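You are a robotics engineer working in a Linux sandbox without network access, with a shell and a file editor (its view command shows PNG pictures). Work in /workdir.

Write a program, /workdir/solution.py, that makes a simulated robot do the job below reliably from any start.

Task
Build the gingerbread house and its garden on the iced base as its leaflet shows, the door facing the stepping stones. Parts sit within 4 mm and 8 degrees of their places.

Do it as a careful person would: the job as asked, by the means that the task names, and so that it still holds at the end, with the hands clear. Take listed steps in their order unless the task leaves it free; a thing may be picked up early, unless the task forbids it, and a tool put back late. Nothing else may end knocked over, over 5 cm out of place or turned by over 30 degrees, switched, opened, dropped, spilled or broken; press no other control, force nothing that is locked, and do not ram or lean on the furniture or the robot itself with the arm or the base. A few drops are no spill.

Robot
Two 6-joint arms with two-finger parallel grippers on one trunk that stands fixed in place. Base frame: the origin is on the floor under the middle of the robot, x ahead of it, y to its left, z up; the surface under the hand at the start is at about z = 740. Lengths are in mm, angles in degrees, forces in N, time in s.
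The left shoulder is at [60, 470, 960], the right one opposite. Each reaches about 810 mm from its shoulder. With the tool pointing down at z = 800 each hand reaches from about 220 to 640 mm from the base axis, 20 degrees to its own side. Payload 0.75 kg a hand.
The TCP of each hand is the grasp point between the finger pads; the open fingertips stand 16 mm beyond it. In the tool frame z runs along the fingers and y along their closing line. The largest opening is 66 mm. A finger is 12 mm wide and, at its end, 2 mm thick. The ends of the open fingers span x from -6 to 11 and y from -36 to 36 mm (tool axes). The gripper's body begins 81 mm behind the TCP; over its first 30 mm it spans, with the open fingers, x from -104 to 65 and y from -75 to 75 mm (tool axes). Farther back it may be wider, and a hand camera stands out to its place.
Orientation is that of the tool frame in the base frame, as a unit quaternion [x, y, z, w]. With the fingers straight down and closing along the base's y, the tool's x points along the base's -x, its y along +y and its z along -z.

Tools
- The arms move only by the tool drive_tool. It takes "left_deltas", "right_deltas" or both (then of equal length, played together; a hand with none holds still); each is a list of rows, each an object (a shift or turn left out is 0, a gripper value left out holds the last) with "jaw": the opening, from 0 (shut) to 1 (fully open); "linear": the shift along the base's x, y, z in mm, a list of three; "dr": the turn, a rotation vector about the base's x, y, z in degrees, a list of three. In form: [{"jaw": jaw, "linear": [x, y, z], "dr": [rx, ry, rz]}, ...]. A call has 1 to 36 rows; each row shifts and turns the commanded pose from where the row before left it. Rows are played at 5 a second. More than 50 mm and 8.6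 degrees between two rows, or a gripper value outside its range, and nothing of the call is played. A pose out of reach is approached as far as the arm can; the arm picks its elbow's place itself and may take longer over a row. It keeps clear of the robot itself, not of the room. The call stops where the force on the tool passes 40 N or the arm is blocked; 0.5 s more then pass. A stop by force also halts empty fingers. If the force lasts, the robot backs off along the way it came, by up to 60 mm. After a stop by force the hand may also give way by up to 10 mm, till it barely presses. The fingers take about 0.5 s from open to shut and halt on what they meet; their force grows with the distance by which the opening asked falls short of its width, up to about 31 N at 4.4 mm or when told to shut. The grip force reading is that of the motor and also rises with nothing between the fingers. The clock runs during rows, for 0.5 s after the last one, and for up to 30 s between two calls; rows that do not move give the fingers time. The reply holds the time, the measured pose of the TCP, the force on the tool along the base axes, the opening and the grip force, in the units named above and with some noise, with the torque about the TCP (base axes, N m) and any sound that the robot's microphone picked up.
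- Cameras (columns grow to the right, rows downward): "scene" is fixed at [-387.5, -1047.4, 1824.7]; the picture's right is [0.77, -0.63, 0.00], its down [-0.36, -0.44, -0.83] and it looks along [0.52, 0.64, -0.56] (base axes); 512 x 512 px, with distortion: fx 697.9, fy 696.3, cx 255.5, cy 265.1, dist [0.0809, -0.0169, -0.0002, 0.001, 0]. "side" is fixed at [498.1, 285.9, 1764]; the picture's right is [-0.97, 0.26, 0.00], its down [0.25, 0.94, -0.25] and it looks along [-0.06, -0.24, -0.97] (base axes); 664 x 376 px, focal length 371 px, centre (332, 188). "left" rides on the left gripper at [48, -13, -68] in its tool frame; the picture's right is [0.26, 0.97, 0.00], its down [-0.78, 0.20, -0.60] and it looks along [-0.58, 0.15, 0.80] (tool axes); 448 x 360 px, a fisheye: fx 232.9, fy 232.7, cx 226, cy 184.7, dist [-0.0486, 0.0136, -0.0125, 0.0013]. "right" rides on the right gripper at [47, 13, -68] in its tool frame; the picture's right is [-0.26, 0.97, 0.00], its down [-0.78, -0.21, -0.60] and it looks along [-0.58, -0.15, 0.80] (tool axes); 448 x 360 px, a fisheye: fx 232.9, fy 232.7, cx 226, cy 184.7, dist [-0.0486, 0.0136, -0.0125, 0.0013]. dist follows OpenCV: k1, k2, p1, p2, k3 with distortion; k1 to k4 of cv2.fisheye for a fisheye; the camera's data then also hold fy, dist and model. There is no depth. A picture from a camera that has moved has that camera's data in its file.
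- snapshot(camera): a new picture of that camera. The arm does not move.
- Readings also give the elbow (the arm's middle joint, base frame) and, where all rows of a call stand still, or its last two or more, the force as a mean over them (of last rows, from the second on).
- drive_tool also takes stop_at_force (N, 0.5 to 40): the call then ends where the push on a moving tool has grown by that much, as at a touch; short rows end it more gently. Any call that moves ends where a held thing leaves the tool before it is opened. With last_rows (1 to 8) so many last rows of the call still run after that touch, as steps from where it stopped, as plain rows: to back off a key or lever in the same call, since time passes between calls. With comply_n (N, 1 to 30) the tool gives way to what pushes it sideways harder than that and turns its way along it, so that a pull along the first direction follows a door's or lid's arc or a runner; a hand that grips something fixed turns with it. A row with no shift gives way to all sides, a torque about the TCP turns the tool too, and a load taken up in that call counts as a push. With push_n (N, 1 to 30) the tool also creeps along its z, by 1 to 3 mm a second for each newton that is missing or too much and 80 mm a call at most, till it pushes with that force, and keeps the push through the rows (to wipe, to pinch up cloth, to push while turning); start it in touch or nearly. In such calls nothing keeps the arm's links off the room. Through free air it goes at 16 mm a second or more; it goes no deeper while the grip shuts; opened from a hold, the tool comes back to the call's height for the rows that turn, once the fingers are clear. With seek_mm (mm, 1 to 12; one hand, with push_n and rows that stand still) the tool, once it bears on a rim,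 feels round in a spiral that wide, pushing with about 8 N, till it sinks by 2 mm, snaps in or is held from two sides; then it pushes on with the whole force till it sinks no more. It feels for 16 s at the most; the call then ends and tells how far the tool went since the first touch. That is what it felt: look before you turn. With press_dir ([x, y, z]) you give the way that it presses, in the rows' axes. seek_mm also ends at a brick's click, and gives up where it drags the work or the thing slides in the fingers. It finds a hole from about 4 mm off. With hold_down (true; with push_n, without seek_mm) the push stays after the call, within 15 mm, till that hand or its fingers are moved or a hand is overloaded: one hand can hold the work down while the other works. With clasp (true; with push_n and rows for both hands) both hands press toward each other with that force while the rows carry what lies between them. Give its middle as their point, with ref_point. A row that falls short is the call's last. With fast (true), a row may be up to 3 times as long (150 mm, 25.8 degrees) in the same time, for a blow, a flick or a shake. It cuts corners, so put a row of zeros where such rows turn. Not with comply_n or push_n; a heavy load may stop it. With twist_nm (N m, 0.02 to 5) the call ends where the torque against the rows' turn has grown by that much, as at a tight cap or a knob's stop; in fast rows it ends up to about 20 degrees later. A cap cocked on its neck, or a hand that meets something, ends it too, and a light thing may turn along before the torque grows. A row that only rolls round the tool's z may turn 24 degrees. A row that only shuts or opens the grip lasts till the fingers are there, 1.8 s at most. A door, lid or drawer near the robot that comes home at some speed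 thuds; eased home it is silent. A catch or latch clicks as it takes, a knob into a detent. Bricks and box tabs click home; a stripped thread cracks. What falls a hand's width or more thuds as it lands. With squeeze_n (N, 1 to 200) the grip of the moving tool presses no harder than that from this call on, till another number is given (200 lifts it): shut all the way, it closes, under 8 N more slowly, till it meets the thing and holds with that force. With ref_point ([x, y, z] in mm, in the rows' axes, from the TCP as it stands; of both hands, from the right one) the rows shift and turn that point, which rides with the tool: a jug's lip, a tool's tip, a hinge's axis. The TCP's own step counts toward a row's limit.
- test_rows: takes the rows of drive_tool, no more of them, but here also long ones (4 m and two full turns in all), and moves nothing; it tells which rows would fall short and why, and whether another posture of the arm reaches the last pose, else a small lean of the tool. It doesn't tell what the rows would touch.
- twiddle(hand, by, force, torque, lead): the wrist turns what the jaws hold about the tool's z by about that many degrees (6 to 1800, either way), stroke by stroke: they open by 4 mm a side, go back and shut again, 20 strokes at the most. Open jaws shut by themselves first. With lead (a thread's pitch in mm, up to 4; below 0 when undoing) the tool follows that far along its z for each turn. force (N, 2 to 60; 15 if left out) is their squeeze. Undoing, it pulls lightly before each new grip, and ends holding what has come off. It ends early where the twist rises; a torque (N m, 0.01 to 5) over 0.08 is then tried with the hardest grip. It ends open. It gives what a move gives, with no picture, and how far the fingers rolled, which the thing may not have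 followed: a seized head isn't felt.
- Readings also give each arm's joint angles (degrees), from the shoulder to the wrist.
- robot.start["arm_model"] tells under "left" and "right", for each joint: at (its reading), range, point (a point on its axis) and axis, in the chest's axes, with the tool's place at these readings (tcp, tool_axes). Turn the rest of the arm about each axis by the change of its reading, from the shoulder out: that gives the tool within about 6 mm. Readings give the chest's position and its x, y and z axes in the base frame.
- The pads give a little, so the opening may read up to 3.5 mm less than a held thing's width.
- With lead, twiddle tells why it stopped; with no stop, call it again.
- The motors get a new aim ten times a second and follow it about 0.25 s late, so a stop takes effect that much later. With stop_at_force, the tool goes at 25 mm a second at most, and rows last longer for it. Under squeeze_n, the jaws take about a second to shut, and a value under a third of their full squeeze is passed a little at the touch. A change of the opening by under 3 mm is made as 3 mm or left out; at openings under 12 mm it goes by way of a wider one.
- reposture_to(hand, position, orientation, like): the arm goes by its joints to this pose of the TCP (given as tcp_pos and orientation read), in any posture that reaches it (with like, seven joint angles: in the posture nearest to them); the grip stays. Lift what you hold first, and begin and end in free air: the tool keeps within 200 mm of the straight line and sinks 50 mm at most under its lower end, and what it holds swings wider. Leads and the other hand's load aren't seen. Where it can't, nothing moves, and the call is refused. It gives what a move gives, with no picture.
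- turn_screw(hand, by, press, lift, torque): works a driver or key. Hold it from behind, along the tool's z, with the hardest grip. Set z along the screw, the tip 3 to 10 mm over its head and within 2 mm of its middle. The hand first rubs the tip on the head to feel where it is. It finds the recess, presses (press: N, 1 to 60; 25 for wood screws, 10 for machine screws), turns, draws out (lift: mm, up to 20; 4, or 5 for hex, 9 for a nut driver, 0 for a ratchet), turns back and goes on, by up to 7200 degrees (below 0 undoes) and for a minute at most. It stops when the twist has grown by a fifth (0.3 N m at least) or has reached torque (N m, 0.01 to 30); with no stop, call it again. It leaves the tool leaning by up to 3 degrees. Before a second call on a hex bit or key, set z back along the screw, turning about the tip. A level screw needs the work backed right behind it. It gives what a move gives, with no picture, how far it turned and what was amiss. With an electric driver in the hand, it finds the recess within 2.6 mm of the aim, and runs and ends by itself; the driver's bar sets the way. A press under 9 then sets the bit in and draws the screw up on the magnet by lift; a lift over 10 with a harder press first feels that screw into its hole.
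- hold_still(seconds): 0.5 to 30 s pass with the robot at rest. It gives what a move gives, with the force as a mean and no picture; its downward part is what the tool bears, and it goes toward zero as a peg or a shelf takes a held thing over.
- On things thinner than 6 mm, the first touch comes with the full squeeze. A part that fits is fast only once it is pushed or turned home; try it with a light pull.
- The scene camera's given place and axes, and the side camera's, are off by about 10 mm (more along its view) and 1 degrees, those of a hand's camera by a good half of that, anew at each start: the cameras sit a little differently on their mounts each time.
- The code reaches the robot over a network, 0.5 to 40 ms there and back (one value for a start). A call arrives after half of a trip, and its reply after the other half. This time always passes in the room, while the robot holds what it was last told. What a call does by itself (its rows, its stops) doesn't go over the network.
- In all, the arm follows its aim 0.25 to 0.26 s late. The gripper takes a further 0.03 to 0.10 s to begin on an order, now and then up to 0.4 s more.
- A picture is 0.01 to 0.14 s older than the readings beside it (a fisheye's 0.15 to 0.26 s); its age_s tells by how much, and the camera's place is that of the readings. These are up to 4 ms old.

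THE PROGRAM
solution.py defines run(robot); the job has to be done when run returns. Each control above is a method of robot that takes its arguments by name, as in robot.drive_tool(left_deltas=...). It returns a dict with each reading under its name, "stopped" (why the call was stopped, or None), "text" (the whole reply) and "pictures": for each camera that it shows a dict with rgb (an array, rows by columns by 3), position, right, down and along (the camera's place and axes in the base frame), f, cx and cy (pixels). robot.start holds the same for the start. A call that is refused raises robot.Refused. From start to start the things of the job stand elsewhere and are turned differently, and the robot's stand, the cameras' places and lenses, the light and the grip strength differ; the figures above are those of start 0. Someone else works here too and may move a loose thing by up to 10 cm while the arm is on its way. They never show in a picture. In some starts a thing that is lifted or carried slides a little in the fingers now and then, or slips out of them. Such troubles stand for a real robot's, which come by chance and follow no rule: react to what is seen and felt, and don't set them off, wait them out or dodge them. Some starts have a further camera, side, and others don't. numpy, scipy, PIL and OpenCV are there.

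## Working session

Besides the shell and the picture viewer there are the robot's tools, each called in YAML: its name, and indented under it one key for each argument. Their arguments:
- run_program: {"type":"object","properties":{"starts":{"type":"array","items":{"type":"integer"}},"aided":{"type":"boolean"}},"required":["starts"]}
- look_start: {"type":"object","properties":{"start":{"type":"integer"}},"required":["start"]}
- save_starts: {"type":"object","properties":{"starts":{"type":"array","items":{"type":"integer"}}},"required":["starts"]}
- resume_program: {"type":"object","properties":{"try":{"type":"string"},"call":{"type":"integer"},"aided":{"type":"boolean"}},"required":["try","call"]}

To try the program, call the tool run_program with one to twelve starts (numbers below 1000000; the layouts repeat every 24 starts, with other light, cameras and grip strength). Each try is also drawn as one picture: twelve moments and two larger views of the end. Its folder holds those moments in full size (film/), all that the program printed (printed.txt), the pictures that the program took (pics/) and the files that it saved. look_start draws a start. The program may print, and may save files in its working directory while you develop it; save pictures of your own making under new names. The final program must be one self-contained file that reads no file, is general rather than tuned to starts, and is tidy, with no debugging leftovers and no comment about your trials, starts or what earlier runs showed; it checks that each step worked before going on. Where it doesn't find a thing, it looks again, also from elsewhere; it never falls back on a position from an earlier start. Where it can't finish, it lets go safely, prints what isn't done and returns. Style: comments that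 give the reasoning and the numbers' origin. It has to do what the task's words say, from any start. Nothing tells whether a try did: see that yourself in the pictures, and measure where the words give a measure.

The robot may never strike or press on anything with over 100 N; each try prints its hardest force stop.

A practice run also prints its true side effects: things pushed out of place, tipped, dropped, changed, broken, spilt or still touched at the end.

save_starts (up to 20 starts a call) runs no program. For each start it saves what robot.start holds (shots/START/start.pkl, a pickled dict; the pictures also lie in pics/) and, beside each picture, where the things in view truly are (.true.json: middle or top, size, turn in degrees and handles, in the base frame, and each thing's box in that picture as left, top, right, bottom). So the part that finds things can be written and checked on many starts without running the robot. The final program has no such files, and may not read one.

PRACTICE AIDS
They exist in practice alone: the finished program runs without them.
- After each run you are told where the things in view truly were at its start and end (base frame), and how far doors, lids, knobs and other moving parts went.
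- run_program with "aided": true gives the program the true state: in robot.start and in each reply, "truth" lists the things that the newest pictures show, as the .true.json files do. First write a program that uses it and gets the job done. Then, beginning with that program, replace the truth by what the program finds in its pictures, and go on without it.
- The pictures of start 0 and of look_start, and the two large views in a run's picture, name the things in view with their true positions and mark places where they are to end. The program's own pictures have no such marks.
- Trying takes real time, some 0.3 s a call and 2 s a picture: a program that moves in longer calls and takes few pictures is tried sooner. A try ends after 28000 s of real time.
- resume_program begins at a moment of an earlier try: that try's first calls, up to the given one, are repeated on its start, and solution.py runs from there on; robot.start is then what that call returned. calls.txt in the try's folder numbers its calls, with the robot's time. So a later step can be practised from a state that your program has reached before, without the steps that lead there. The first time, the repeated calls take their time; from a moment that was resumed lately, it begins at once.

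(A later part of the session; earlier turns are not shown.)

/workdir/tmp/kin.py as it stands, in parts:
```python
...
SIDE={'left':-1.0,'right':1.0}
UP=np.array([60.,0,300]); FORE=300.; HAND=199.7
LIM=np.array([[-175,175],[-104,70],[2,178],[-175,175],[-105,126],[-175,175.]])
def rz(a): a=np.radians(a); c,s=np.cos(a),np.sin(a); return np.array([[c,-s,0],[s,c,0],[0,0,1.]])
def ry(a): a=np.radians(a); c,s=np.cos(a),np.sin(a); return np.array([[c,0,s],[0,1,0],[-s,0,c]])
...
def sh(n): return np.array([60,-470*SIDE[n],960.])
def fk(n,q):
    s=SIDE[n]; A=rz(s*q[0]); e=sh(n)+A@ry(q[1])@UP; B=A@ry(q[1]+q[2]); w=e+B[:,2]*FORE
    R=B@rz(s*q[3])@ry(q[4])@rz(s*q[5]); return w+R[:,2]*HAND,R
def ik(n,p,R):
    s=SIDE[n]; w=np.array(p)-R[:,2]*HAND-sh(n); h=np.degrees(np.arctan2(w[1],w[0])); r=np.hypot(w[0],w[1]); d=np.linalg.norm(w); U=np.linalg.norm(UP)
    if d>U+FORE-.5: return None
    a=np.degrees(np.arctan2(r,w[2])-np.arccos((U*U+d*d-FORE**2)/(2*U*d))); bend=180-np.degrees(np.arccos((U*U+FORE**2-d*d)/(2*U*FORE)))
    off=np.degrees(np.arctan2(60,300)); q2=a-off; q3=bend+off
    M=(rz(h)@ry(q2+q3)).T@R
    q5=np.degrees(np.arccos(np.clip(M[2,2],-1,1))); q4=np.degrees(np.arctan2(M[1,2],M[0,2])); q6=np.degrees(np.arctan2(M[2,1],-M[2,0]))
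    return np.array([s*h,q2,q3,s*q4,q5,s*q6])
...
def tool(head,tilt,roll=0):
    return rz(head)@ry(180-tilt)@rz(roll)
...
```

run_program:
  starts: [0]

```text
start 0: the program ran to its end; ended at 303 s after 384 calls; force stops 0; side effects: none; picture: runs/006_start0/film.png
truly, at the start (base frame, mm): iced base middle [505.0, 56.0, 749.0], turned 179.0 degrees; side wall middle [463.0, 319.0, 775.0], turned -86.0 degrees; footed tree half middle [378.0, 357.0, 779.0], turned -86.0 degrees; pointed tree half middle [385.0, 268.0, 782.0], turned -86.0 degrees; side wall middle [504.0, 322.0, 775.0], turned -86.0 degrees; footed tree half middle [426.0, 271.0, 779.0], turned -86.0 degrees; pointed tree half middle [419.0, 361.0, 782.0], turned -86.0 degrees; door gable middle [586.0, 329.0, 791.0], turned -86.0 degrees; window gable middle [545.0, 325.0, 791.0], turned -86.0 degrees; chocolate fence middle [336.0, 375.0, 764.0], turned -86.0 degrees; chocolate fence middle [341.0, 309.0, 764.0], turned -86.0 degrees; chocolate fence middle [346.0, 244.0, 764.0], turned -86.0 degrees; lollipop middle [394.0, -201.0, 776.0], turned -178.0 degrees; roof panel middle [557.0, -132.0, 755.0], turned -6.0 degrees; lollipop middle [552.0, -277.0, 747.0], turned 61.0 degrees; roof panel middle [700.0, -283.0, 755.0], turned -146.0 degrees
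truly, at the end (base frame, mm): iced base middle [505.0, 56.0, 749.0], turned 179.0 degrees; side wall middle [463.0, 319.0, 775.0], turned -86.0 degrees; footed tree half middle [378.0, 357.0, 779.0], turned -86.0 degrees; pointed tree half middle [385.0, 268.0, 782.0], turned -86.0 degrees; side wall middle [504.0, 322.0, 775.0], turned -86.0 degrees; footed tree half middle [426.0, 271.0, 779.0], turned -86.0 degrees; pointed tree half middle [419.0, 361.0, 782.0], turned -86.0 degrees; door gable middle [586.0, 329.0, 791.0], turned -86.0 degrees; window gable middle [545.0, 325.0, 791.0], turned -86.0 degrees; chocolate fence middle [336.0, 375.0, 764.0], turned -86.0 degrees; chocolate fence middle [341.0, 309.0, 764.0], turned -86.0 degrees; chocolate fence middle [346.0, 244.0, 764.0], turned -86.0 degrees; lollipop middle [394.0, -201.0, 776.0], turned -178.0 degrees; roof panel middle [557.0, -132.0, 755.0], turned -6.0 degrees; lollipop middle [552.0, -277.0, 747.0], turned 61.0 degrees; roof panel middle [700.0, -283.0, 755.0], turned -146.0 degrees
```

```bash
cd /workdir/tmp; cat > plot.py <<'E'
import numpy as np, cv2
def plot(series,w=480,h=260,title=''):
    im=np.full((h,w,3),255,np.uint8); xs=np.concatenate([s[0] for s in series]); ys=np.concatenate([s[1] for s in series])
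    x0,x1,y0,y1=xs.min(),xs.max()+1e-9,ys.min(),ys.max()+1e-9
    f=lambda x,y:np.int32(np.c_[40+(x-x0)/(x1-x0)*(w-50),h-20-(y-y0)/(y1-y0)*(h-40)])
    if y0<0<y1: cv2.polylines(im,[f(np.array([x0,x1]),np.zeros(2))],False,(200,200,200))
    for s,c in zip(series,[(200,0,0),(0,0,220),(0,150,0),(0,140,200),(150,0,150),(0,0,0)]*3):
        p=f(np.array(s[0]),np.array(s[1])); cv2.polylines(im,[p],False,c,1,cv2.LINE_AA)
        if len(p)<200:
            for q in p: cv2.circle(im,tuple(q),2,c,-1)
    T=lambda t,p:cv2.putText(im,t,p,0,.4,(0,0,0),1,cv2.LINE_AA)
    T('%.2f'%y1,(0,22));T('%.2f'%y0,(0,h-20));T('%.2f'%x0,(35,h-5));T('%.2f'%x1,(w-45,h-5));T(title,(80,12)); return im
def grid(ims,n,fn='a.png'):
    ims=list(ims)+[ims[0]*0]*(-len(ims)%n); cv2.imwrite(fn,np.vstack([np.hstack(ims[i:i+n]) for i in range(0,len(ims),n)]))
E
cat > est.py <<'E'
from kin import *
def frames(n,q):
    s=SIDE[n]; A=rz(s*q[0]); e=sh(n)+A@ry(q[1])@UP; B=A@ry(q[1]+q[2]); w=e+B[:,2]*FORE; C=B@rz(s*q[3]); R=C@ry(q[4])@rz(s*q[5])
    return np.array([sh(n),sh(n),e,w,w,w]),np.array([np.array([0,0,s]),A[:,1],A[:,1],s*B[:,2],C[:,1],s*R[:,2]]),R,w+R[:,2]*HAND
def estq(n,r):
    q=np.delete(r[n+'_joint angles'],2); o,a,R,p=frames(n,q); k=np.pi/180
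    Jp=np.cross(a,p-o).T*k; Je=np.cross(a,o[2]-o).T*k; Je[:,2:]=0
    dz=np.array([0,0,r['chest position'][2]-960])*0
    A=np.vstack([np.eye(6)/.03,Jp/.1,Je/.04,a.T/.04]); b=np.r_[np.zeros(6),(r[n+'_tcp_pos']-p-dz)/.1,(r[n+'_elbow']-o[2]-dz)/.04,Rot.from_matrix(Rot.from_quat(r[n+'_orientation']).as_matrix()@R.T).as_rotvec(degrees=True)/.04]
    x=np.linalg.lstsq(A,b,rcond=None)[0]; return q+x,A@x-b
E
python3 - <<'E'
from est import *; from plot import *; import pickle
np.set_printoptions(precision=2,suppress=True,linewidth=170)
q0,out=pickle.load(open('../runs/006_start0/log.pkl','rb')); print(q0)
ims=[]
Q={n:np.array([estq(n,r)[0]-q0[n] for t,d,r in out]) for n in SIDE}; C=np.array([d for t,d,r in out]); T=np.array([str(t) for t,d,r in out])
E=np.array([estq('left',r)[1] for t,d,r in out]); print(E.mean(0),E.std(0),sep='\n')
for j in range(6):
    m=T==str(j); ims.append(plot([(C[m,j],Q[n][m,j]) for n in SIDE],title=f'j{j+1} q vs cmd'))
for j in range(6):
    ims.append(plot([(np.arange(len(C)),Q[n][:,j]-C[:,j]) for n in SIDE],title=f'j{j+1} q-cmd vs call'))
grid(ims,3)
for i in range(360,382): print(T[i],out[i][2]['t'],Q['left'][i]-C[i],out[i][2]['left_contact_force'])
E
```

```text
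{'left': array([43.  , 28.72, 81.03, -0.94, 55.27,  3.44]), 'right': array([ 45.  ,  15.35, 110.04,  -0.  ,  54.61,  60.  ])}
[-0.35 -2.5   2.07  0.37  0.15  0.34  0.65 -0.09  1.1   3.23 -3.52  3.65  0.53  0.76 -0.5 ]
[1.94 1.74 1.58 1.69 0.78 1.02 2.13 2.4  1.73 5.1  4.93 7.34 1.2  1.19 1.22]
jump 272.9 [-0.21  1.05 -0.29  0.44  0.2  -0.82] [8.3, -7.8, -1.1]
hold 273.7 [-0.21  1.05 -0.27  0.44  0.21 -0.82] [7.3, -8.0, -2.1]
hold 274.4 [-0.23  0.95 -0.18  0.47  0.19 -0.83] [8.0, -6.8, -2.9]
hold 275.1 [-0.23  0.95 -0.18  0.47  0.2  -0.83] [6.8, -7.5, -1.8]
hold 276.5 [-0.24  0.94 -0.17  0.46  0.24 -0.84] [7.2, -5.6, -2.3]
hold 277.8 [-0.24  0.93 -0.16  0.46  0.26 -0.84] [6.2, -5.4, -3.0]
hold 279.1 [-0.24  0.92 -0.16  0.46  0.27 -0.84] [5.5, -6.2, -2.9]
hold 281.1 [-0.24  0.91 -0.16  0.46  0.34 -0.84] [5.5, -5.5, -1.5]
hold 283.0 [-0.14  0.8  -0.05  0.38  0.32 -0.79] [4.9, -5.1, -1.3]
hold 284.9 [-0.14  0.79 -0.06  0.4   0.34 -0.75] [4.4, -4.4, -1.9]
hold 287.5 [-0.23  0.62  0.1   0.51  0.28 -0.84] [3.9, -4.5, -1.9]
jump 288.2 [-0.24 -0.33  0.74  1.12  0.71 -0.66] [-7.4, 5.4, 0.5]
hold 289.0 [-0.24 -0.21  0.58  1.06  0.62 -0.67] [-7.2, 7.2, 0.8]
hold 289.7 [-0.24 -0.21  0.54  1.09  0.63 -0.67] [-7.0, 6.4, 0.2]
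hold 290.4 [-0.24 -0.2   0.52  1.09  0.62 -0.67] [-6.2, 4.3, 0.7]
hold 291.8 [-0.24 -0.2   0.5   1.09  0.6  -0.67] [-6.1, 5.2, 0.8]
hold 293.1 [-0.09 -0.12  0.34  0.86  0.64 -0.57] [-5.6, 3.7, 0.1]
hold 294.4 [-0.1  -0.11  0.33  0.86  0.62 -0.57] [-4.4, 4.3, 0.8]
hold 296.4 [-0.09 -0.11  0.31  0.85  0.55 -0.57] [-4.2, 3.6, 0.5]
hold 298.3 [-0.23  0.01  0.18  0.97  0.55 -0.64] [-3.7, 3.5, 0.9]
hold 300.3 [-0.23  0.02  0.14  0.97  0.55 -0.64] [-2.7, 3.7, 0.7]
hold 302.8 [-0.21  0.1   0.05  0.96  0.53 -0.63] [-3.3, 2.8, 0.4]
```

View /workdir/tmp/a.png

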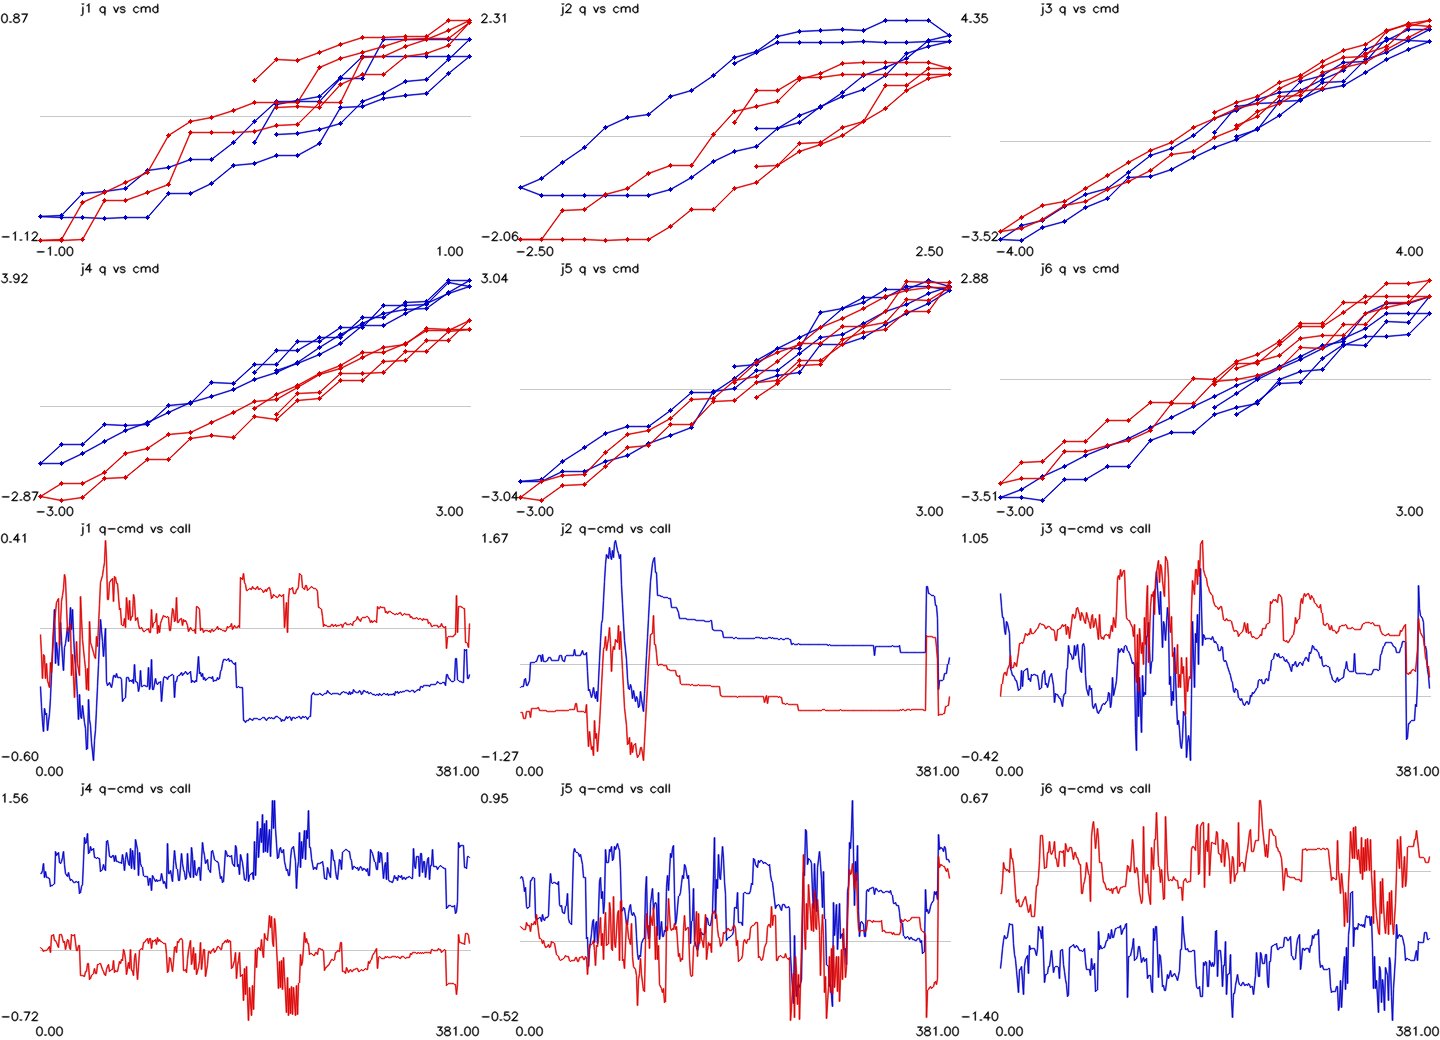

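```bash
cd /workdir/tmp; python3 - <<'E'
from est import *; from plot import *; import pickle
np.set_printoptions(precision=2,suppress=True,linewidth=170)
q0,out=pickle.load(open('../runs/006_start0/log.pkl','rb'))
n='left'
for i in list(range(360,382))+list(range(10,32)):
    r=out[i][2]; q=np.delete(r[n+'_joint angles'],2); p=np.array(r[n+'_tcp_pos']); R=Rot.from_quat(r[n+'_orientation']).as_matrix(); e=np.array(r[n+'_elbow'])-sh(n)
    print(i,q,'ik',ik(n,p,R),'el %.3f %.3f %.1f'%(-np.degrees(np.arctan2(e[1],e[0])),np.degrees(np.arctan2(np.hypot(e[0],e[1]),e[2])-np.arctan2(60,300)),np.linalg.norm(e)),p,r['chest position'])
E
```

```text
360 [43.8 27.9 83.7  1.5 57.5  4.6] ik [43.79 27.78 83.77  1.49 57.41  4.64] el 43.799 27.758 305.1 [425.3 113.8 891.3] [0.0, -0.0, 960.2]
361 [43.8 27.8 83.7  1.5 57.5  4.6] ik [43.79 27.74 83.84  1.49 57.38  4.64] el 43.799 27.758 305.1 [425.1 113.9 891.3] [0.0, -0.0, 960.2]
362 [43.8 27.8 83.7  1.5 57.5  4.6] ik [43.8  27.73 83.86  1.48 57.37  4.65] el 43.757 27.641 305.9 [425.  113.9 891.3] [0.0, -0.0, 960.2]
363 [43.8 27.8 83.7  1.5 57.5  4.6] ik [43.8  27.7  83.89  1.48 57.37  4.65] el 43.757 27.641 305.9 [424.9 114.  891.4] [0.0, -0.0, 960.2]
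364 [43.8 27.8 83.8  1.5 57.5  4.6] ik [43.76 27.7  83.82  1.55 57.55  4.58] el 43.757 27.641 305.9 [424.9 114.3 891.7] [0.0, -0.0, 960.2]
365 [43.8 27.7 83.8  1.5 57.5  4.6] ik [43.75 27.65 83.87  1.55 57.54  4.57] el 43.757 27.641 305.9 [424.8 114.5 891.8] [0.0, -0.0, 960.2]
366 [43.8 27.7 83.8  1.5 57.5  4.6] ik [43.75 27.62 83.91  1.55 57.54  4.57] el 43.757 27.641 305.9 [424.7 114.6 891.9] [0.0, -0.0, 960.2]
367 [43.8 27.6 83.9  1.5 57.6  4.6] ik [43.75 27.56 83.96  1.55 57.54  4.58] el 43.757 27.641 305.9 [424.5 114.7 892.1] [0.0, -0.0, 960.2]
368 [43.8 27.6 83.9  1.5 57.6  4.6] ik [43.78 27.52 84.02  1.54 57.53  4.6 ] el 43.942 27.502 305.6 [424.2 114.7 892.2] [0.0, -0.0, 960.2]
369 [43.8 27.6 83.9  1.5 57.6  4.6] ik [43.79 27.49 84.03  1.53 57.54  4.73] el 43.942 27.502 305.6 [424.1 114.7 892.4] [0.0, -0.0, 960.2]
370 [43.8 27.5 84.   1.5 57.6  4.6] ik [43.74 27.42 84.09  1.68 57.51  4.51] el 43.748 27.305 305.9 [424.  114.8 892.7] [0.0, -0.0, 960.2]
371 [42.4 29.3 80.5 -0.7 55.2  2. ] ik [42.42 29.13 80.72 -0.68 55.01  2.03] el 42.311 29.178 306.4 [454.6 112.  898.2] [0.0, -0.0, 960.2]
372 [42.4 29.4 80.3 -0.7 55.1  2. ] ik [42.46 29.32 80.46 -0.86 55.01  2.11] el 42.311 29.288 305.7 [455.6 111.4 898. ] [0.0, -0.0, 960.2]
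373 [42.4 29.4 80.2 -0.7 55.1  2. ] ik [42.41 29.31 80.45 -0.72 54.98  2.  ] el 42.311 29.288 305.7 [455.7 111.3 898.1] [0.0, -0.0, 960.2]
374 [42.4 29.5 80.2 -0.7 55.1  2. ] ik [42.41 29.35 80.37 -0.72 55.02  1.99] el 42.311 29.288 305.7 [455.9 111.2 898.2] [0.0, -0.0, 960.2]
375 [42.4 29.5 80.2 -0.7 55.1  2. ] ik [42.41 29.39 80.27 -0.72 55.07  1.99] el 42.311 29.288 305.7 [456.1 111.  898.3] [0.0, -0.0, 960.2]
376 [42.4 29.5 80.1 -0.8 55.1  2. ] ik [42.41 29.36 80.27 -0.77 55.01  2.02] el 42.604 29.394 306.0 [456.4 110.9 898.7] [0.0, -0.0, 960.2]
377 [42.4 29.5 80.1 -0.8 55.1  2. ] ik [42.4  29.4  80.2  -0.77 55.03  2.01] el 42.604 29.394 306.0 [456.6 110.8 898.7] [0.0, -0.0, 960.2]
378 [42.4 29.5 80.  -0.8 55.   2. ] ik [42.42 29.39 80.22 -0.83 54.92  2.06] el 42.604 29.394 306.0 [456.8 110.6 898.8] [0.0, -0.0, 960.2]
379 [42.4 29.6 80.  -0.8 55.   2. ] ik [42.41 29.48 80.09 -0.82 54.96  2.04] el 42.352 29.530 306.7 [457.2 110.4 898.7] [0.0, -0.0, 960.2]
380 [42.4 29.6 79.9 -0.8 55.   2. ] ik [42.41 29.53 80.   -0.82 55.    2.04] el 42.352 29.530 306.7 [457.4 110.2 898.7] [0.0, -0.0, 960.2]
381 [42.4 29.6 79.9 -0.8 55.   2. ] ik [42.37 29.49 80.1  -0.74 54.79  1.97] el 42.391 29.631 305.8 [457.6 110.1 898.7] [0.0, -0.0, 960.2]
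10 [43.6 28.8 81.2 -0.2 55.7  2.9] ik [43.64 28.72 81.27 -0.23 55.59  2.93] el 43.764 28.749 305.7 [442.9 105.8 898.3] [0.0, -0.0, 960.2]
11 [43.6 28.8 81.1 -0.2 55.7  2.9] ik [43.64 28.72 81.27 -0.23 55.59  2.93] el 43.764 28.749 305.7 [442.9 105.8 898.3] [0.0, -0.0, 960.2]
12 [43.6 28.8 81.1 -0.2 55.7  2.7] ik [43.63 28.72 81.28 -0.2  55.58  2.76] el 43.764 28.749 305.7 [442.9 105.8 898.3] [0.0, -0.0, 960.2]
13 [43.6 28.8 81.1 -0.2 55.7  2.6] ik [43.62 28.74 81.22 -0.18 55.62  2.64] el 43.764 28.749 305.7 [443.  105.7 898.4] [0.0, -0.0, 960.2]
14 [43.3 28.8 81.1  0.1 55.4  2.6] ik [43.29 28.73 81.19  0.19 55.41  2.49] el 43.373 28.768 305.6 [445.  106.6 898.8] [0.0, -0.0, 960.2]
15 [43.3 28.8 81.1  0.1 55.4  2.5] ik [43.32 28.71 81.23  0.02 55.34  2.5 ] el 43.373 28.768 305.6 [445.2 106.7 898.8] [0.0, -0.0, 960.2]
16 [43.1 28.8 81.1  0.1 55.4  2.3] ik [43.12 28.74 81.2   0.08 55.34  2.27] el 43.154 28.859 306.2 [446.4 107.8 898.7] [0.0, -0.0, 960.2]
17 [43.1 28.8 81.1  0.  55.4  2.5] ik [43.14 28.76 81.19 -0.09 55.37  2.58] el 43.154 28.859 306.2 [446.6 108.1 898.6] [0.0, -0.0, 960.2]
18 [43.1 28.8 81.1  0.  55.4  2.5] ik [43.13 28.75 81.21 -0.09 55.36  2.57] el 43.154 28.859 306.2 [446.6 108.2 898.6] [0.0, -0.0, 960.2]
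19 [43.  28.8 81.1  0.  55.4  2.5] ik [42.96 28.73 81.31 -0.07 55.29  2.65] el 42.961 28.751 305.7 [447.5 109.5 898.3] [0.0, -0.0, 960.2]
20 [42.8 28.8 81.1  0.  55.4  2.4] ik [42.76 28.81 81.15  0.04 55.47  2.4 ] el 42.764 28.880 306.1 [448.6 110.5 898.3] [0.0, -0.0, 960.2]
21 [42.7 28.8 81.1  0.  55.4  2.3] ik [42.65 28.81 81.17  0.07 55.45  2.27] el 42.550 28.759 305.8 [449.2 111.2 898.2] [0.0, -0.0, 960.2]
22 [42.7 28.8 81.1 -0.1 55.4  2.6] ik [42.68 28.77 81.24 -0.14 55.36  2.55] el 42.550 28.759 305.8 [449.4 111.5 898.2] [0.0, -0.0, 960.2]
23 [42.5 28.8 81.1 -0.1 55.4  2.6] ik [42.56 28.75 81.28 -0.26 55.38  2.71] el 42.550 28.759 305.8 [450.2 112.7 898.2] [0.0, -0.0, 960.2]
24 [42.5 28.9 81.1 -0.1 55.4  2.6] ik [42.51 28.74 81.31 -0.26 55.35  2.76] el 42.550 28.759 305.8 [450.5 113.1 898.1] [0.0, -0.0, 960.2]
25 [42.4 28.9 81.1 -0.1 55.4  2.5] ik [42.37 28.77 81.22 -0.2  55.42  2.48] el 42.330 28.822 306.2 [451.4 113.8 898.3] [0.0, -0.0, 960.2]
26 [42.3 28.9 81.1 -0.2 55.6  2.7] ik [42.31 28.71 81.34 -0.19 55.46  2.79] el 42.330 28.822 306.2 [451.2 114.6 898.1] [0.0, -0.0, 960.2]
27 [42.3 28.9 81.1 -0.2 55.7  2.7] ik [42.23 28.74 81.27 -0.09 55.61  2.55] el 42.330 28.822 306.2 [451.4 115.1 898.1] [0.0, -0.0, 960.2]
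28 [42.1 28.9 81.1 -0.2 55.7  2.7] ik [42.13 28.77 81.26 -0.28 55.54  2.8 ] el 42.098 28.757 305.9 [452.6 116.  898. ] [0.0, -0.0, 960.2]
29 [42.1 28.9 81.1 -0.2 55.7  2.7] ik [42.1  28.78 81.23 -0.27 55.55  2.77] el 42.098 28.757 305.9 [452.8 116.1 898. ] [0.0, -0.0, 960.2]
30 [42.1 28.9 81.1 -0.2 55.7  2.7] ik [42.08 28.77 81.25 -0.27 55.54  2.74] el 42.098 28.757 305.9 [452.9 116.3 898. ] [0.0, -0.0, 960.2]
31 [42.1 28.9 81.1 -0.2 55.7  2.7] ik [42.08 28.77 81.25 -0.27 55.54  2.74] el 42.098 28.757 305.9 [452.9 116.3 898. ] [0.0, -0.0, 960.2]
```

```bash
cd /workdir/tmp; cat > est.py <<'E'
from kin import *
def frames(n,q):
    s=SIDE[n]; A=rz(s*q[0]); e=sh(n)+A@ry(q[1])@UP; B=A@ry(q[1]+q[2]); w=e+B[:,2]*FORE; C=B@rz(s*q[3]); R=C@ry(q[4])@rz(s*q[5])
    return np.array([sh(n),sh(n),e,w,w,w]),np.array([np.array([0,0,s]),A[:,1],A[:,1],s*B[:,2],C[:,1],s*R[:,2]]),R,w+R[:,2]*HAND
def estq(n,r):
    q=np.delete(r[n+'_joint angles'],2); o,a,R,p=frames(n,q); k=np.pi/180
    Jp=np.cross(a,p-o).T*k
    dz=np.array([0,0,r['chest position'][2]-960])
    A=np.vstack([np.eye(6)/.03,Jp/.03,a.T/.035]); b=np.r_[np.zeros(6),(r[n+'_tcp_pos']-p-dz)/.03,Rot.from_matrix(Rot.from_quat(r[n+'_orientation']).as_matrix()@R.T).as_rotvec(degrees=True)/.035]
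    x=np.linalg.lstsq(A,b,rcond=None)[0]; return q+x,A@x-b
E
sed -i 's/UP=np.array(\[60.,0,300\])/UP=np.array([59.55,0,300])/; s/np.arctan2(60,300)/np.arctan2(59.55,300)/; s/HAND=199.7/HAND=199.74/' kin.py
python3 - <<'E'
from est import *; from plot import *; import pickle
np.set_printoptions(precision=2,suppress=True,linewidth=170)
q0,out=pickle.load(open('../runs/006_start0/log.pkl','rb'))
ims=[]
Q={n:np.array([estq(n,r)[0]-q0[n] for t,d,r in out]) for n in SIDE}; C=np.array([d for t,d,r in out]); T=np.array([str(t) for t,d,r in out])
E=np.array([estq('left',r)[1] for t,d,r in out]); print(E.mean(0),E.std(0),sep='\n')
for j in range(6):
    m=T==str(j); ims.append(plot([(C[m,j],Q[n][m,j]) for n in SIDE],title=f'j{j+1} q vs cmd'))
for j in range(6):
    ims.append(plot([(np.arange(len(C)),Q[n][:,j]-C[:,j]) for n in SIDE],title=f'j{j+1} q-cmd vs call'))
grid(ims,3)
E
```

```text
[-0.18  0.69 -0.07  0.24 -0.88  0.51  0.    0.05  0.18  0.67  0.83 -0.63]
[0.93 1.05 0.97 0.75 0.78 0.7  0.23 0.23 0.15 1.04 1.08 0.91]
```

View /workdir/tmp/a.png

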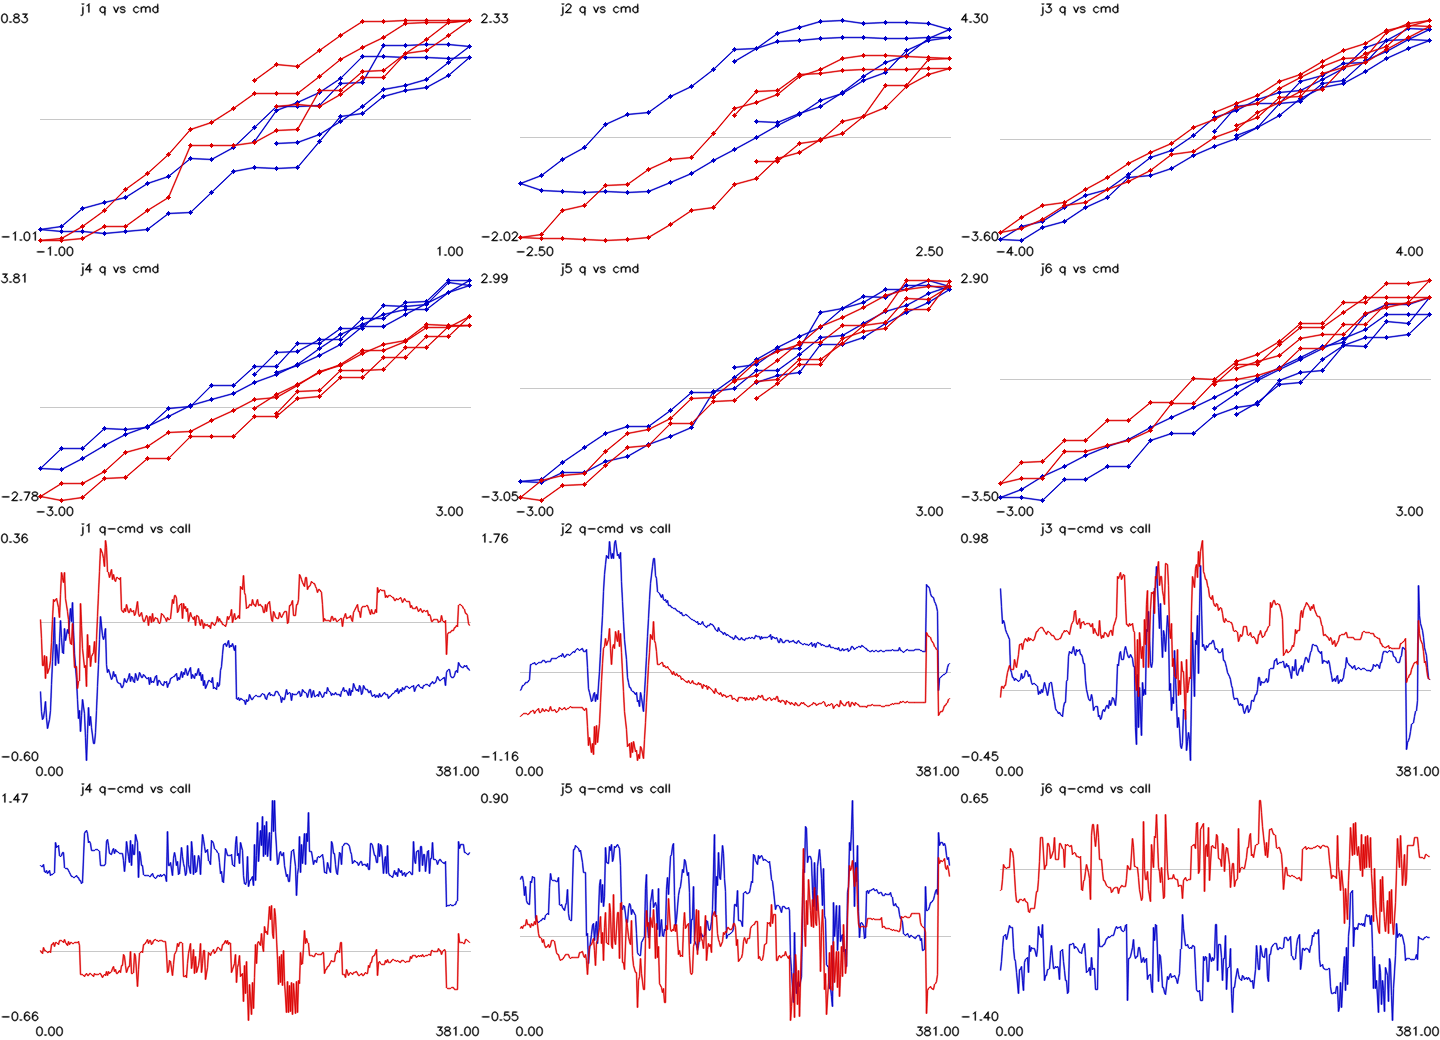

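```bash
cd /workdir
cat > tmp/ex.py <<'E'
import pickle
ZERO={'left':np.array([-1.43,-.17,-.09,3.21,1.05,3.23]),'right':np.array([.1,.33,-.33,-1.7,1.86,-.3])}
BAND=np.array([.15,.75,.3,.2,.2,.2])
LOG=[]; NOTE=open('note.txt','w')
def say(*a): print(*a,file=NOTE,flush=True)
np.set_printoptions(precision=2,suppress=True,linewidth=170)
class Arm2:
    last=None
    def __init__(s,robot,n):
        s.r=robot; s.n=n; Arm2.last=Arm2.last or robot.start; s.zero=ZERO[n]; s.bias=np.zeros(6)
        s.cmd=s.q()
    def q(s): return estq(s.n,Arm2.last)[0]
    def true(s): return fk(s.n,s.q()+s.zero)
    def sync(s,p,R):
        q=ik(s.n,p,R)-s.zero; p,R=fk(s.n,q)
        Arm2.last=s.r.reposture_to(hand=s.n,position=list(p),orientation=list(Rot.from_matrix(R).as_quat()),like=list(np.insert(q,2,0))); s.cmd=q
    def play(s,qs,jaw=None,**kw):
        rows=[]; p,R=fk(s.n,s.cmd)
        for q in qs:
            p1,R1=fk(s.n,q); d=p1-p; w=Rot.from_matrix(R1@R.T).as_rotvec(degrees=True); n=int(max(1,np.ceil(np.linalg.norm(d)/45),np.ceil(np.linalg.norm(w)/8.4)))
            rows+=[{'linear':list(d/n),'dr':list(w/n),**({} if jaw is None else {'jaw':jaw})}]*n; p,R=p1,R1
        for i in range(0,len(rows),36):
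            Arm2.last=s.r.drive_tool(**{s.n+'_deltas':rows[i:i+36]},**kw)
            if Arm2.last['stopped']: say('STOP',Arm2.last['stopped'])
        s.cmd=qs[-1]
    def line(s,p,R=None,step=25,jaw=None,fix=0):
        p0,R0=s.true(); R=R0 if R is None else R; p=np.array(p,float); w=Rot.from_matrix(R@R0.T).as_rotvec()
        n=int(max(1,np.ceil(np.linalg.norm(p-p0)/step),np.ceil(np.linalg.norm(w)/.13))); qs=[]; q=s.q()
        for f in np.arange(1,n+1)/n:
            q1=ik(s.n,p0+(p-p0)*f,Rot.from_rotvec(w*f).as_matrix()@R0)-s.zero; qs.append(q1+BAND*np.tanh((q1-q)/.1)); q=q1
        s.play(qs+qs[-1:],jaw)
        for i in range(fix):
            e=q-s.q(); s.play([q+BAND*np.tanh(e/.15)*.8+e*.3])
    def joint(s,p,R,jaw=None):
        q=ik(s.n,p,R)-s.zero; n=int(np.ceil(abs(q-s.cmd).max()/5))+1
        s.play([s.cmd+(q-s.cmd)*f for f in np.arange(1,n+1)/n],jaw); s.line(p,R)
    def jaw(s,mm,**kw): s.play([s.cmd]*5,mm/66,**kw); say('jaw',Arm2.last[s.n+'_finger_gap'],Arm2.last[s.n+'_grip_force'])
    def snap(s,tag):
        s.play([s.cmd]); r=s.r.snapshot(camera=s.n)
        LOG.append({'tag':tag,'hand':s.n,'pic':r['pictures'][s.n],'read':{k:v for k,v in Arm2.last.items() if k not in('pictures','text')},'truth':r.get('truth')})
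    def save(s): pickle.dump(LOG,open('log.pkl','wb'))
E
cat > tmp/e4.py <<'E'
def run(robot):
    L,R=Arm2(robot,'left'),Arm2(robot,'right')
    try: main(robot,L,R)
    finally: L.save()
def main(robot,L,R):
    R.sync([330,-250,950],tool(40,0)); L.sync([350,200,950],tool(-40,0))
    for A,h in ((L,-45),(R,50)):
        A.joint([470,30,830],tool(h,15))
        for g in (66,50,35,20,8,0):
            A.jaw(g); A.snap('finger')
        A.jaw(66); A.line([330,-250*SIDE[A.n],950],tool(h,0))
    a=np.array([.58,0,-.81])
    def show(tag,rolls=(0,),z=-35):
        for roll in rolls:
            L.joint([380,20,900],tool(0,0,roll))
            R.joint([380,-75,900+z],tool(90,52,0)@rz(0))
            R.snap(tag)
        R.joint([330,-250,950],tool(40,0))
    L.jaw(20)
    for roll in (0,-45,-90,45,90):
        L.joint([380,70,880],tool(0,0,roll)); R.joint([380,-90,930],tool(80,50,0)); R.snap('hand')
    R.joint([330,-250,950],tool(40,0))
    T=robot.start['truth']; drop=[[250,420],[250,330],[240,230],[240,130],[330,150],[330,60]]
    for k,(name,i,dy) in enumerate((('chocolate fence',0,0),('footed tree half',0,0),('pointed tree half',0,0),('side wall',0,0),('window gable',0,0),('door gable',0,0))):
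        t=[t for t in T if t['name']==name][i]; top=t['foot_top_z'][1]; p=np.array([*t['centre'][:2],top-2]); Rg=tool(t['yaw'],0)
        L.joint(p+[0,0,60],Rg,jaw=22/66); L.snap('above '+name); L.line(p+[0,0,15],Rg,fix=2); L.line(p,Rg,step=5,fix=3); say(name,L.true()[0]-p); L.snap('pre '+name)
        L.jaw(0); L.snap('grip '+name); L.line(p+[0,0,25],Rg,step=5); L.line([*p[:2],940],Rg)
        L.joint([380,30,930],tool(-180+0,0) if 0 else tool(0,0)); L.snap('held '+name)
        for tz,tl in ((885,58),(905,45)):
            R.joint([385,-45,tz],tool(80,tl,0)); R.snap('show '+name)
        R.joint([330,-250,950],tool(40,0))
        h=t['size'][2]; L.joint([*drop[k],930],tool(0,0)); L.line([*drop[k],742+h],tool(0,0)); L.jaw(30); L.line([*drop[k],930],tool(0,0))
    for tag,p0,p1 in (('base',[560,170],[560,140]),('rack',[470,195],[470,240])):
        Rg=tool(-35,25 if tag=='base' else 0)
        L.joint([*p0,900],Rg,jaw=0); L.line([*p0,785],Rg,fix=2); L.line([*p0,763],Rg,step=5,fix=3)
        for f in np.linspace(0,1,12)[1:]:
            L.line([*(np.array(p0)*(1-f)+np.array(p1)*f+[0,-70*f*(tag=='base')]),763],Rg,step=5); say(tag,L.true()[0],Arm2.last['left_contact_force'],L.cmd-L.q())
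        L.line(L.true()[0]+[0,0,150],Rg)
    robot.snapshot(camera='side')
E
(cat tmp/kin.py; tail -n +2 tmp/est.py; cat tmp/ex.py tmp/e4.py) > solution.py; cd tmp; python3 -c "
from kin import *
for n,p,R in (('right',[380,-90,930],tool(80,50,0)),('right',[385,-45,885],tool(80,58,0)),('left',[380,30,930],tool(0,0)),('left',[586,329,896],tool(-86,0)),('left',[560,70,763],tool(-35,25)),('left',[470,30,830],tool(-45,15)),('right',[470,30,830],tool(50,15))): print(ik(n,p,R))"
```

```text
[ 38.00752794  14.11937628 112.27920102  70.6944349   32.8911689
 -97.40962679]
[  41.13611369   25.44895575  110.18206757  100.79629128   32.80049544
 -125.90639628]
[ 5.39726266e+01  4.18125295e+01  5.08923301e+01 -5.68099534e-15
  8.72951404e+01  5.39726266e+01]
[ 1.50059681e+01  4.28733566e+01  5.54834519e+01  6.70538763e-15
  8.16431916e+01 -7.09940319e+01]
[39.21498668 57.32763379 57.88569346 -2.77682806 39.87917588  5.95292436]
[47.21140649 48.45747243 59.29020256 -0.68026599 57.26483025  2.50399634]
[50.70457727 63.72542121 29.42179966 -0.19189764 71.85395727  0.74033651]
```

```bash
cd /workdir; sed -i 's/drop=\[\[250,420\],\[250,330\],\[240,230\],\[240,130\],\[330,150\],\[330,60\]\]/drop=[[270,420],[270,340],[270,270],[270,200],[285,120],[285,20]]/; s/R.joint(\[385,-45,tz\]/R.joint([385,-62,tz]/' tmp/e4.py; (cat tmp/kin.py; tail -n +2 tmp/est.py; cat tmp/ex.py tmp/e4.py) > solution.py
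```

```text
(no output)
```

run_program:
  starts: [0]
  aided: true

```text
start 0: the program ran to its end; ended at 488 s after 344 calls; force stops 0; side effects: none; picture: runs/007_start0/film.png
truly, at the start (base frame, mm): iced base middle [505.0, 56.0, 749.0], turned 179.0 degrees; side wall middle [463.0, 319.0, 775.0], turned -86.0 degrees; footed tree half middle [378.0, 357.0, 779.0], turned -86.0 degrees; pointed tree half middle [385.0, 268.0, 782.0], turned -86.0 degrees; side wall middle [504.0, 322.0, 775.0], turned -86.0 degrees; footed tree half middle [426.0, 271.0, 779.0], turned -86.0 degrees; pointed tree half middle [419.0, 361.0, 782.0], turned -86.0 degrees; door gable middle [586.0, 329.0, 791.0], turned -86.0 degrees; window gable middle [545.0, 325.0, 791.0], turned -86.0 degrees; chocolate fence middle [336.0, 375.0, 764.0], turned -86.0 degrees; chocolate fence middle [341.0, 309.0, 764.0], turned -86.0 degrees; chocolate fence middle [346.0, 244.0, 764.0], turned -86.0 degrees; lollipop middle [394.0, -201.0, 776.0], turned -178.0 degrees; roof panel middle [557.0, -132.0, 755.0], turned -6.0 degrees; lollipop middle [552.0, -277.0, 747.0], turned 61.0 degrees; roof panel middle [700.0, -283.0, 755.0], turned -146.0 degrees
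truly, at the end (base frame, mm): iced base middle [429.0, 59.0, 749.0], turned 173.0 degrees; side wall middle [262.0, 242.0, 743.0], turned -7.0 degrees; footed tree half middle [268.0, 322.0, 742.0], turned -11.0 degrees; pointed tree half middle [273.0, 312.0, 747.0], turned -6.0 degrees; side wall middle [498.0, 344.0, 775.0], turned -86.0 degrees; footed tree half middle [420.0, 293.0, 779.0], turned -85.0 degrees; pointed tree half middle [413.0, 383.0, 782.0], turned -86.0 degrees; door gable middle [251.0, 28.0, 794.0], turned -1.0 degrees; window gable middle [263.0, 170.0, 753.0], turned 2.0 degrees; chocolate fence middle [264.0, 423.0, 759.0], turned 0.0 degrees; chocolate fence middle [334.0, 331.0, 764.0], turned -85.0 degrees; chocolate fence middle [340.0, 265.0, 764.0], turned -85.0 degrees; lollipop middle [394.0, -201.0, 776.0], turned -178.0 degrees; roof panel middle [557.0, -132.0, 755.0], turned -6.0 degrees; lollipop middle [552.0, -277.0, 747.0], turned 61.0 degrees; roof panel middle [700.0, -283.0, 755.0], turned -146.0 degrees
```

```bash
cd /workdir; cat runs/007_start0/note.txt | cut -c1-200
```

```text
jaw 66.0 0.1
jaw 50.0 0.0
jaw 35.0 0.1
jaw 20.0 0.0
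jaw 8.0 0.1
jaw 0.0 23.9
jaw 66.0 0.0
jaw 66.0 0.0
jaw 50.0 0.1
jaw 35.0 0.0
jaw 20.0 0.0
jaw 8.0 0.1
jaw 0.0 24.3
jaw 66.0 0.0
jaw 20.0 0.0
chocolate fence [-1.83  0.78 -2.48]
jaw 5.0 31.2
jaw 30.0 0.1
footed tree half [-1.64  1.6  -3.31]
jaw 3.4 30.7
jaw 30.4 0.0
pointed tree half [-3.53  1.7  -5.15]
jaw 3.8 30.9
jaw 29.6 0.1
side wall [-3.56  1.57 -6.54]
jaw 4.8 30.8
jaw 29.6 0.0
window gable [ -5.11   1.52 -11.06]
jaw 4.0 30.7
jaw 30.0 0.1
door gable [ -3.62   2.24 -11.26]
jaw 5.2 30.7
jaw 30.0 0.0
base [558.65 170.14 758.5 ] [-17.4, 12.3, 19.3] [ 0.9   0.78 -1.06 -0.42 -0.22  0.88]
base [561.15 167.92 758.55] [-14.2, 13.6, 16.7] [ 1.55  0.88 -1.12 -0.16 -0.77  0.81]
base [567.41 165.18 758.46] [-13.8, 13.2, 15.7] [ 2.28  0.64 -0.76  0.35 -0.8   0.71]
base [573.24 162.7  758.7 ] [-10.8, 14.8, 17.1] [ 3.09  0.56 -0.76  0.37 -0.33  0.63]
base [575.06 159.72 758.44] [-10.9, 15.0, 16.0] [ 3.56  0.74 -1.18  0.84 -0.36  0.49]
base [578.54 154.52 758.24] [-12.4, 17.6, 15.2] [ 4.09  0.71 -1.06  0.5  -0.37  1.05]
base [581.18 148.7  758.59] [-10.7, 16.8, 14.4] [ 4.46  0.76 -1.12  0.29 -0.35  1.29]
base [585.14 142.27 758.49] [-8.6, 15.6, 15.6] [ 4.69  0.51 -0.61  0.94 -0.6   0.87]
base [583.39 122.95 759.35] [-2.6, 9.1, 7.2] [ 3.84  0.35 -0.42  0.73  0.31  0.53]
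base [582.88 113.47 758.63] [-0.7, 9.2, 8.2] [ 3.77  0.12  0.09  0.58 -0.5   0.63]
base [582.75 107.63 758.4 ] [-9.4, 15.4, 13.5] [ 3.96  0.52 -0.77  0.55 -0.28  0.81]
rack [466.73 197.67 756.55] [10.6, -7.4, -1.6] [-0.48 -1.58  0.45 -0.01 -0.18  0.18]
rack [464.95 200.36 756.36] [9.6, -7.5, 0.0] [-0.68 -1.4   0.04 -0.25  0.2   0.52]
rack [464.59 203.07 756.16] [7.3, -7.1, -2.4] [-0.89 -1.53  0.21 -0.2   0.27  0.24]
rack [465.05 208.44 756.44] [9.2, -8.1, -2.3] [-0.74 -1.42  0.08 -0.11  0.28  0.37]
rack [464.21 209.03 756.55] [10.4, -9.8, -2.7] [-1.06 -1.47  0.17 -0.35  0.49  0.48]
rack [463.17 210.44 756.73] [9.1, -9.4, -3.5] [-1.48 -1.56  0.41 -0.24  0.39  0.38]
rack [460.86 213.98 757.43] [8.9, -10.2, -1.8] [-1.63 -1.24 -0.07 -0.31  0.41  0.33]
rack [460.45 215.06 757.65] [5.7, -9.9, -3.0] [-1.91 -1.37  0.16 -0.54  0.24  0.49]
rack [459.85 217.62 757.86] [6.5, -10.2, -2.1] [-2.05 -1.36  0.28 -0.77  0.14  0.65]
rack [459.22 220.53 758.04] [4.4, -9.5, -1.9] [-2.26 -1.29  0.2  -0.67  0.24  0.35]
rack [463.79 231.67 758.45] [4.8, -7.2, -0.7] [-1.25 -1.37  0.44 -0.63 -0.13  0.17]
```

```bash
cd /workdir/tmp; python3 - <<'E'
import pickle,numpy as np,cv2
log=pickle.load(open('../runs/007_start0/log.pkl','rb'))
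print([ (l['tag'][:12],[t['centre'][:2] for t in l['truth'] if t['name']=='iced base']) for l in log if l['tag'].startswith(('above','held'))])
S=[l for l in log if l['tag'].startswith('show')][::2]+[l for l in log if l['tag']=='hand'][:4]+[l for l in log if l['tag'].startswith('held')]
ims=[l['pic']['rgb'] for l in S]
W=np.vstack([np.hstack(ims[i:i+4]) for i in range(0,16,4)])
cv2.imwrite('a.png',W[...,::-1])
E
```

```text
[('above chocol', [[433.0, 70.0]]), ('held chocola', [[433.0, 70.0]]), ('above footed', [[433.0, 70.0]]), ('held footed ', [[433.0, 70.0]]), ('above pointe', [[433.0, 70.0]]), ('held pointed', [[433.0, 70.0]]), ('above side w', [[433.0, 70.0]]), ('held side wa', [[433.0, 70.0]]), ('above window', [[433.0, 70.0]]), ('held window ', [[433.0, 70.0]]), ('above door g', [[433.0, 70.0]]), ('held door ga', [[433.0, 70.0]])]
```

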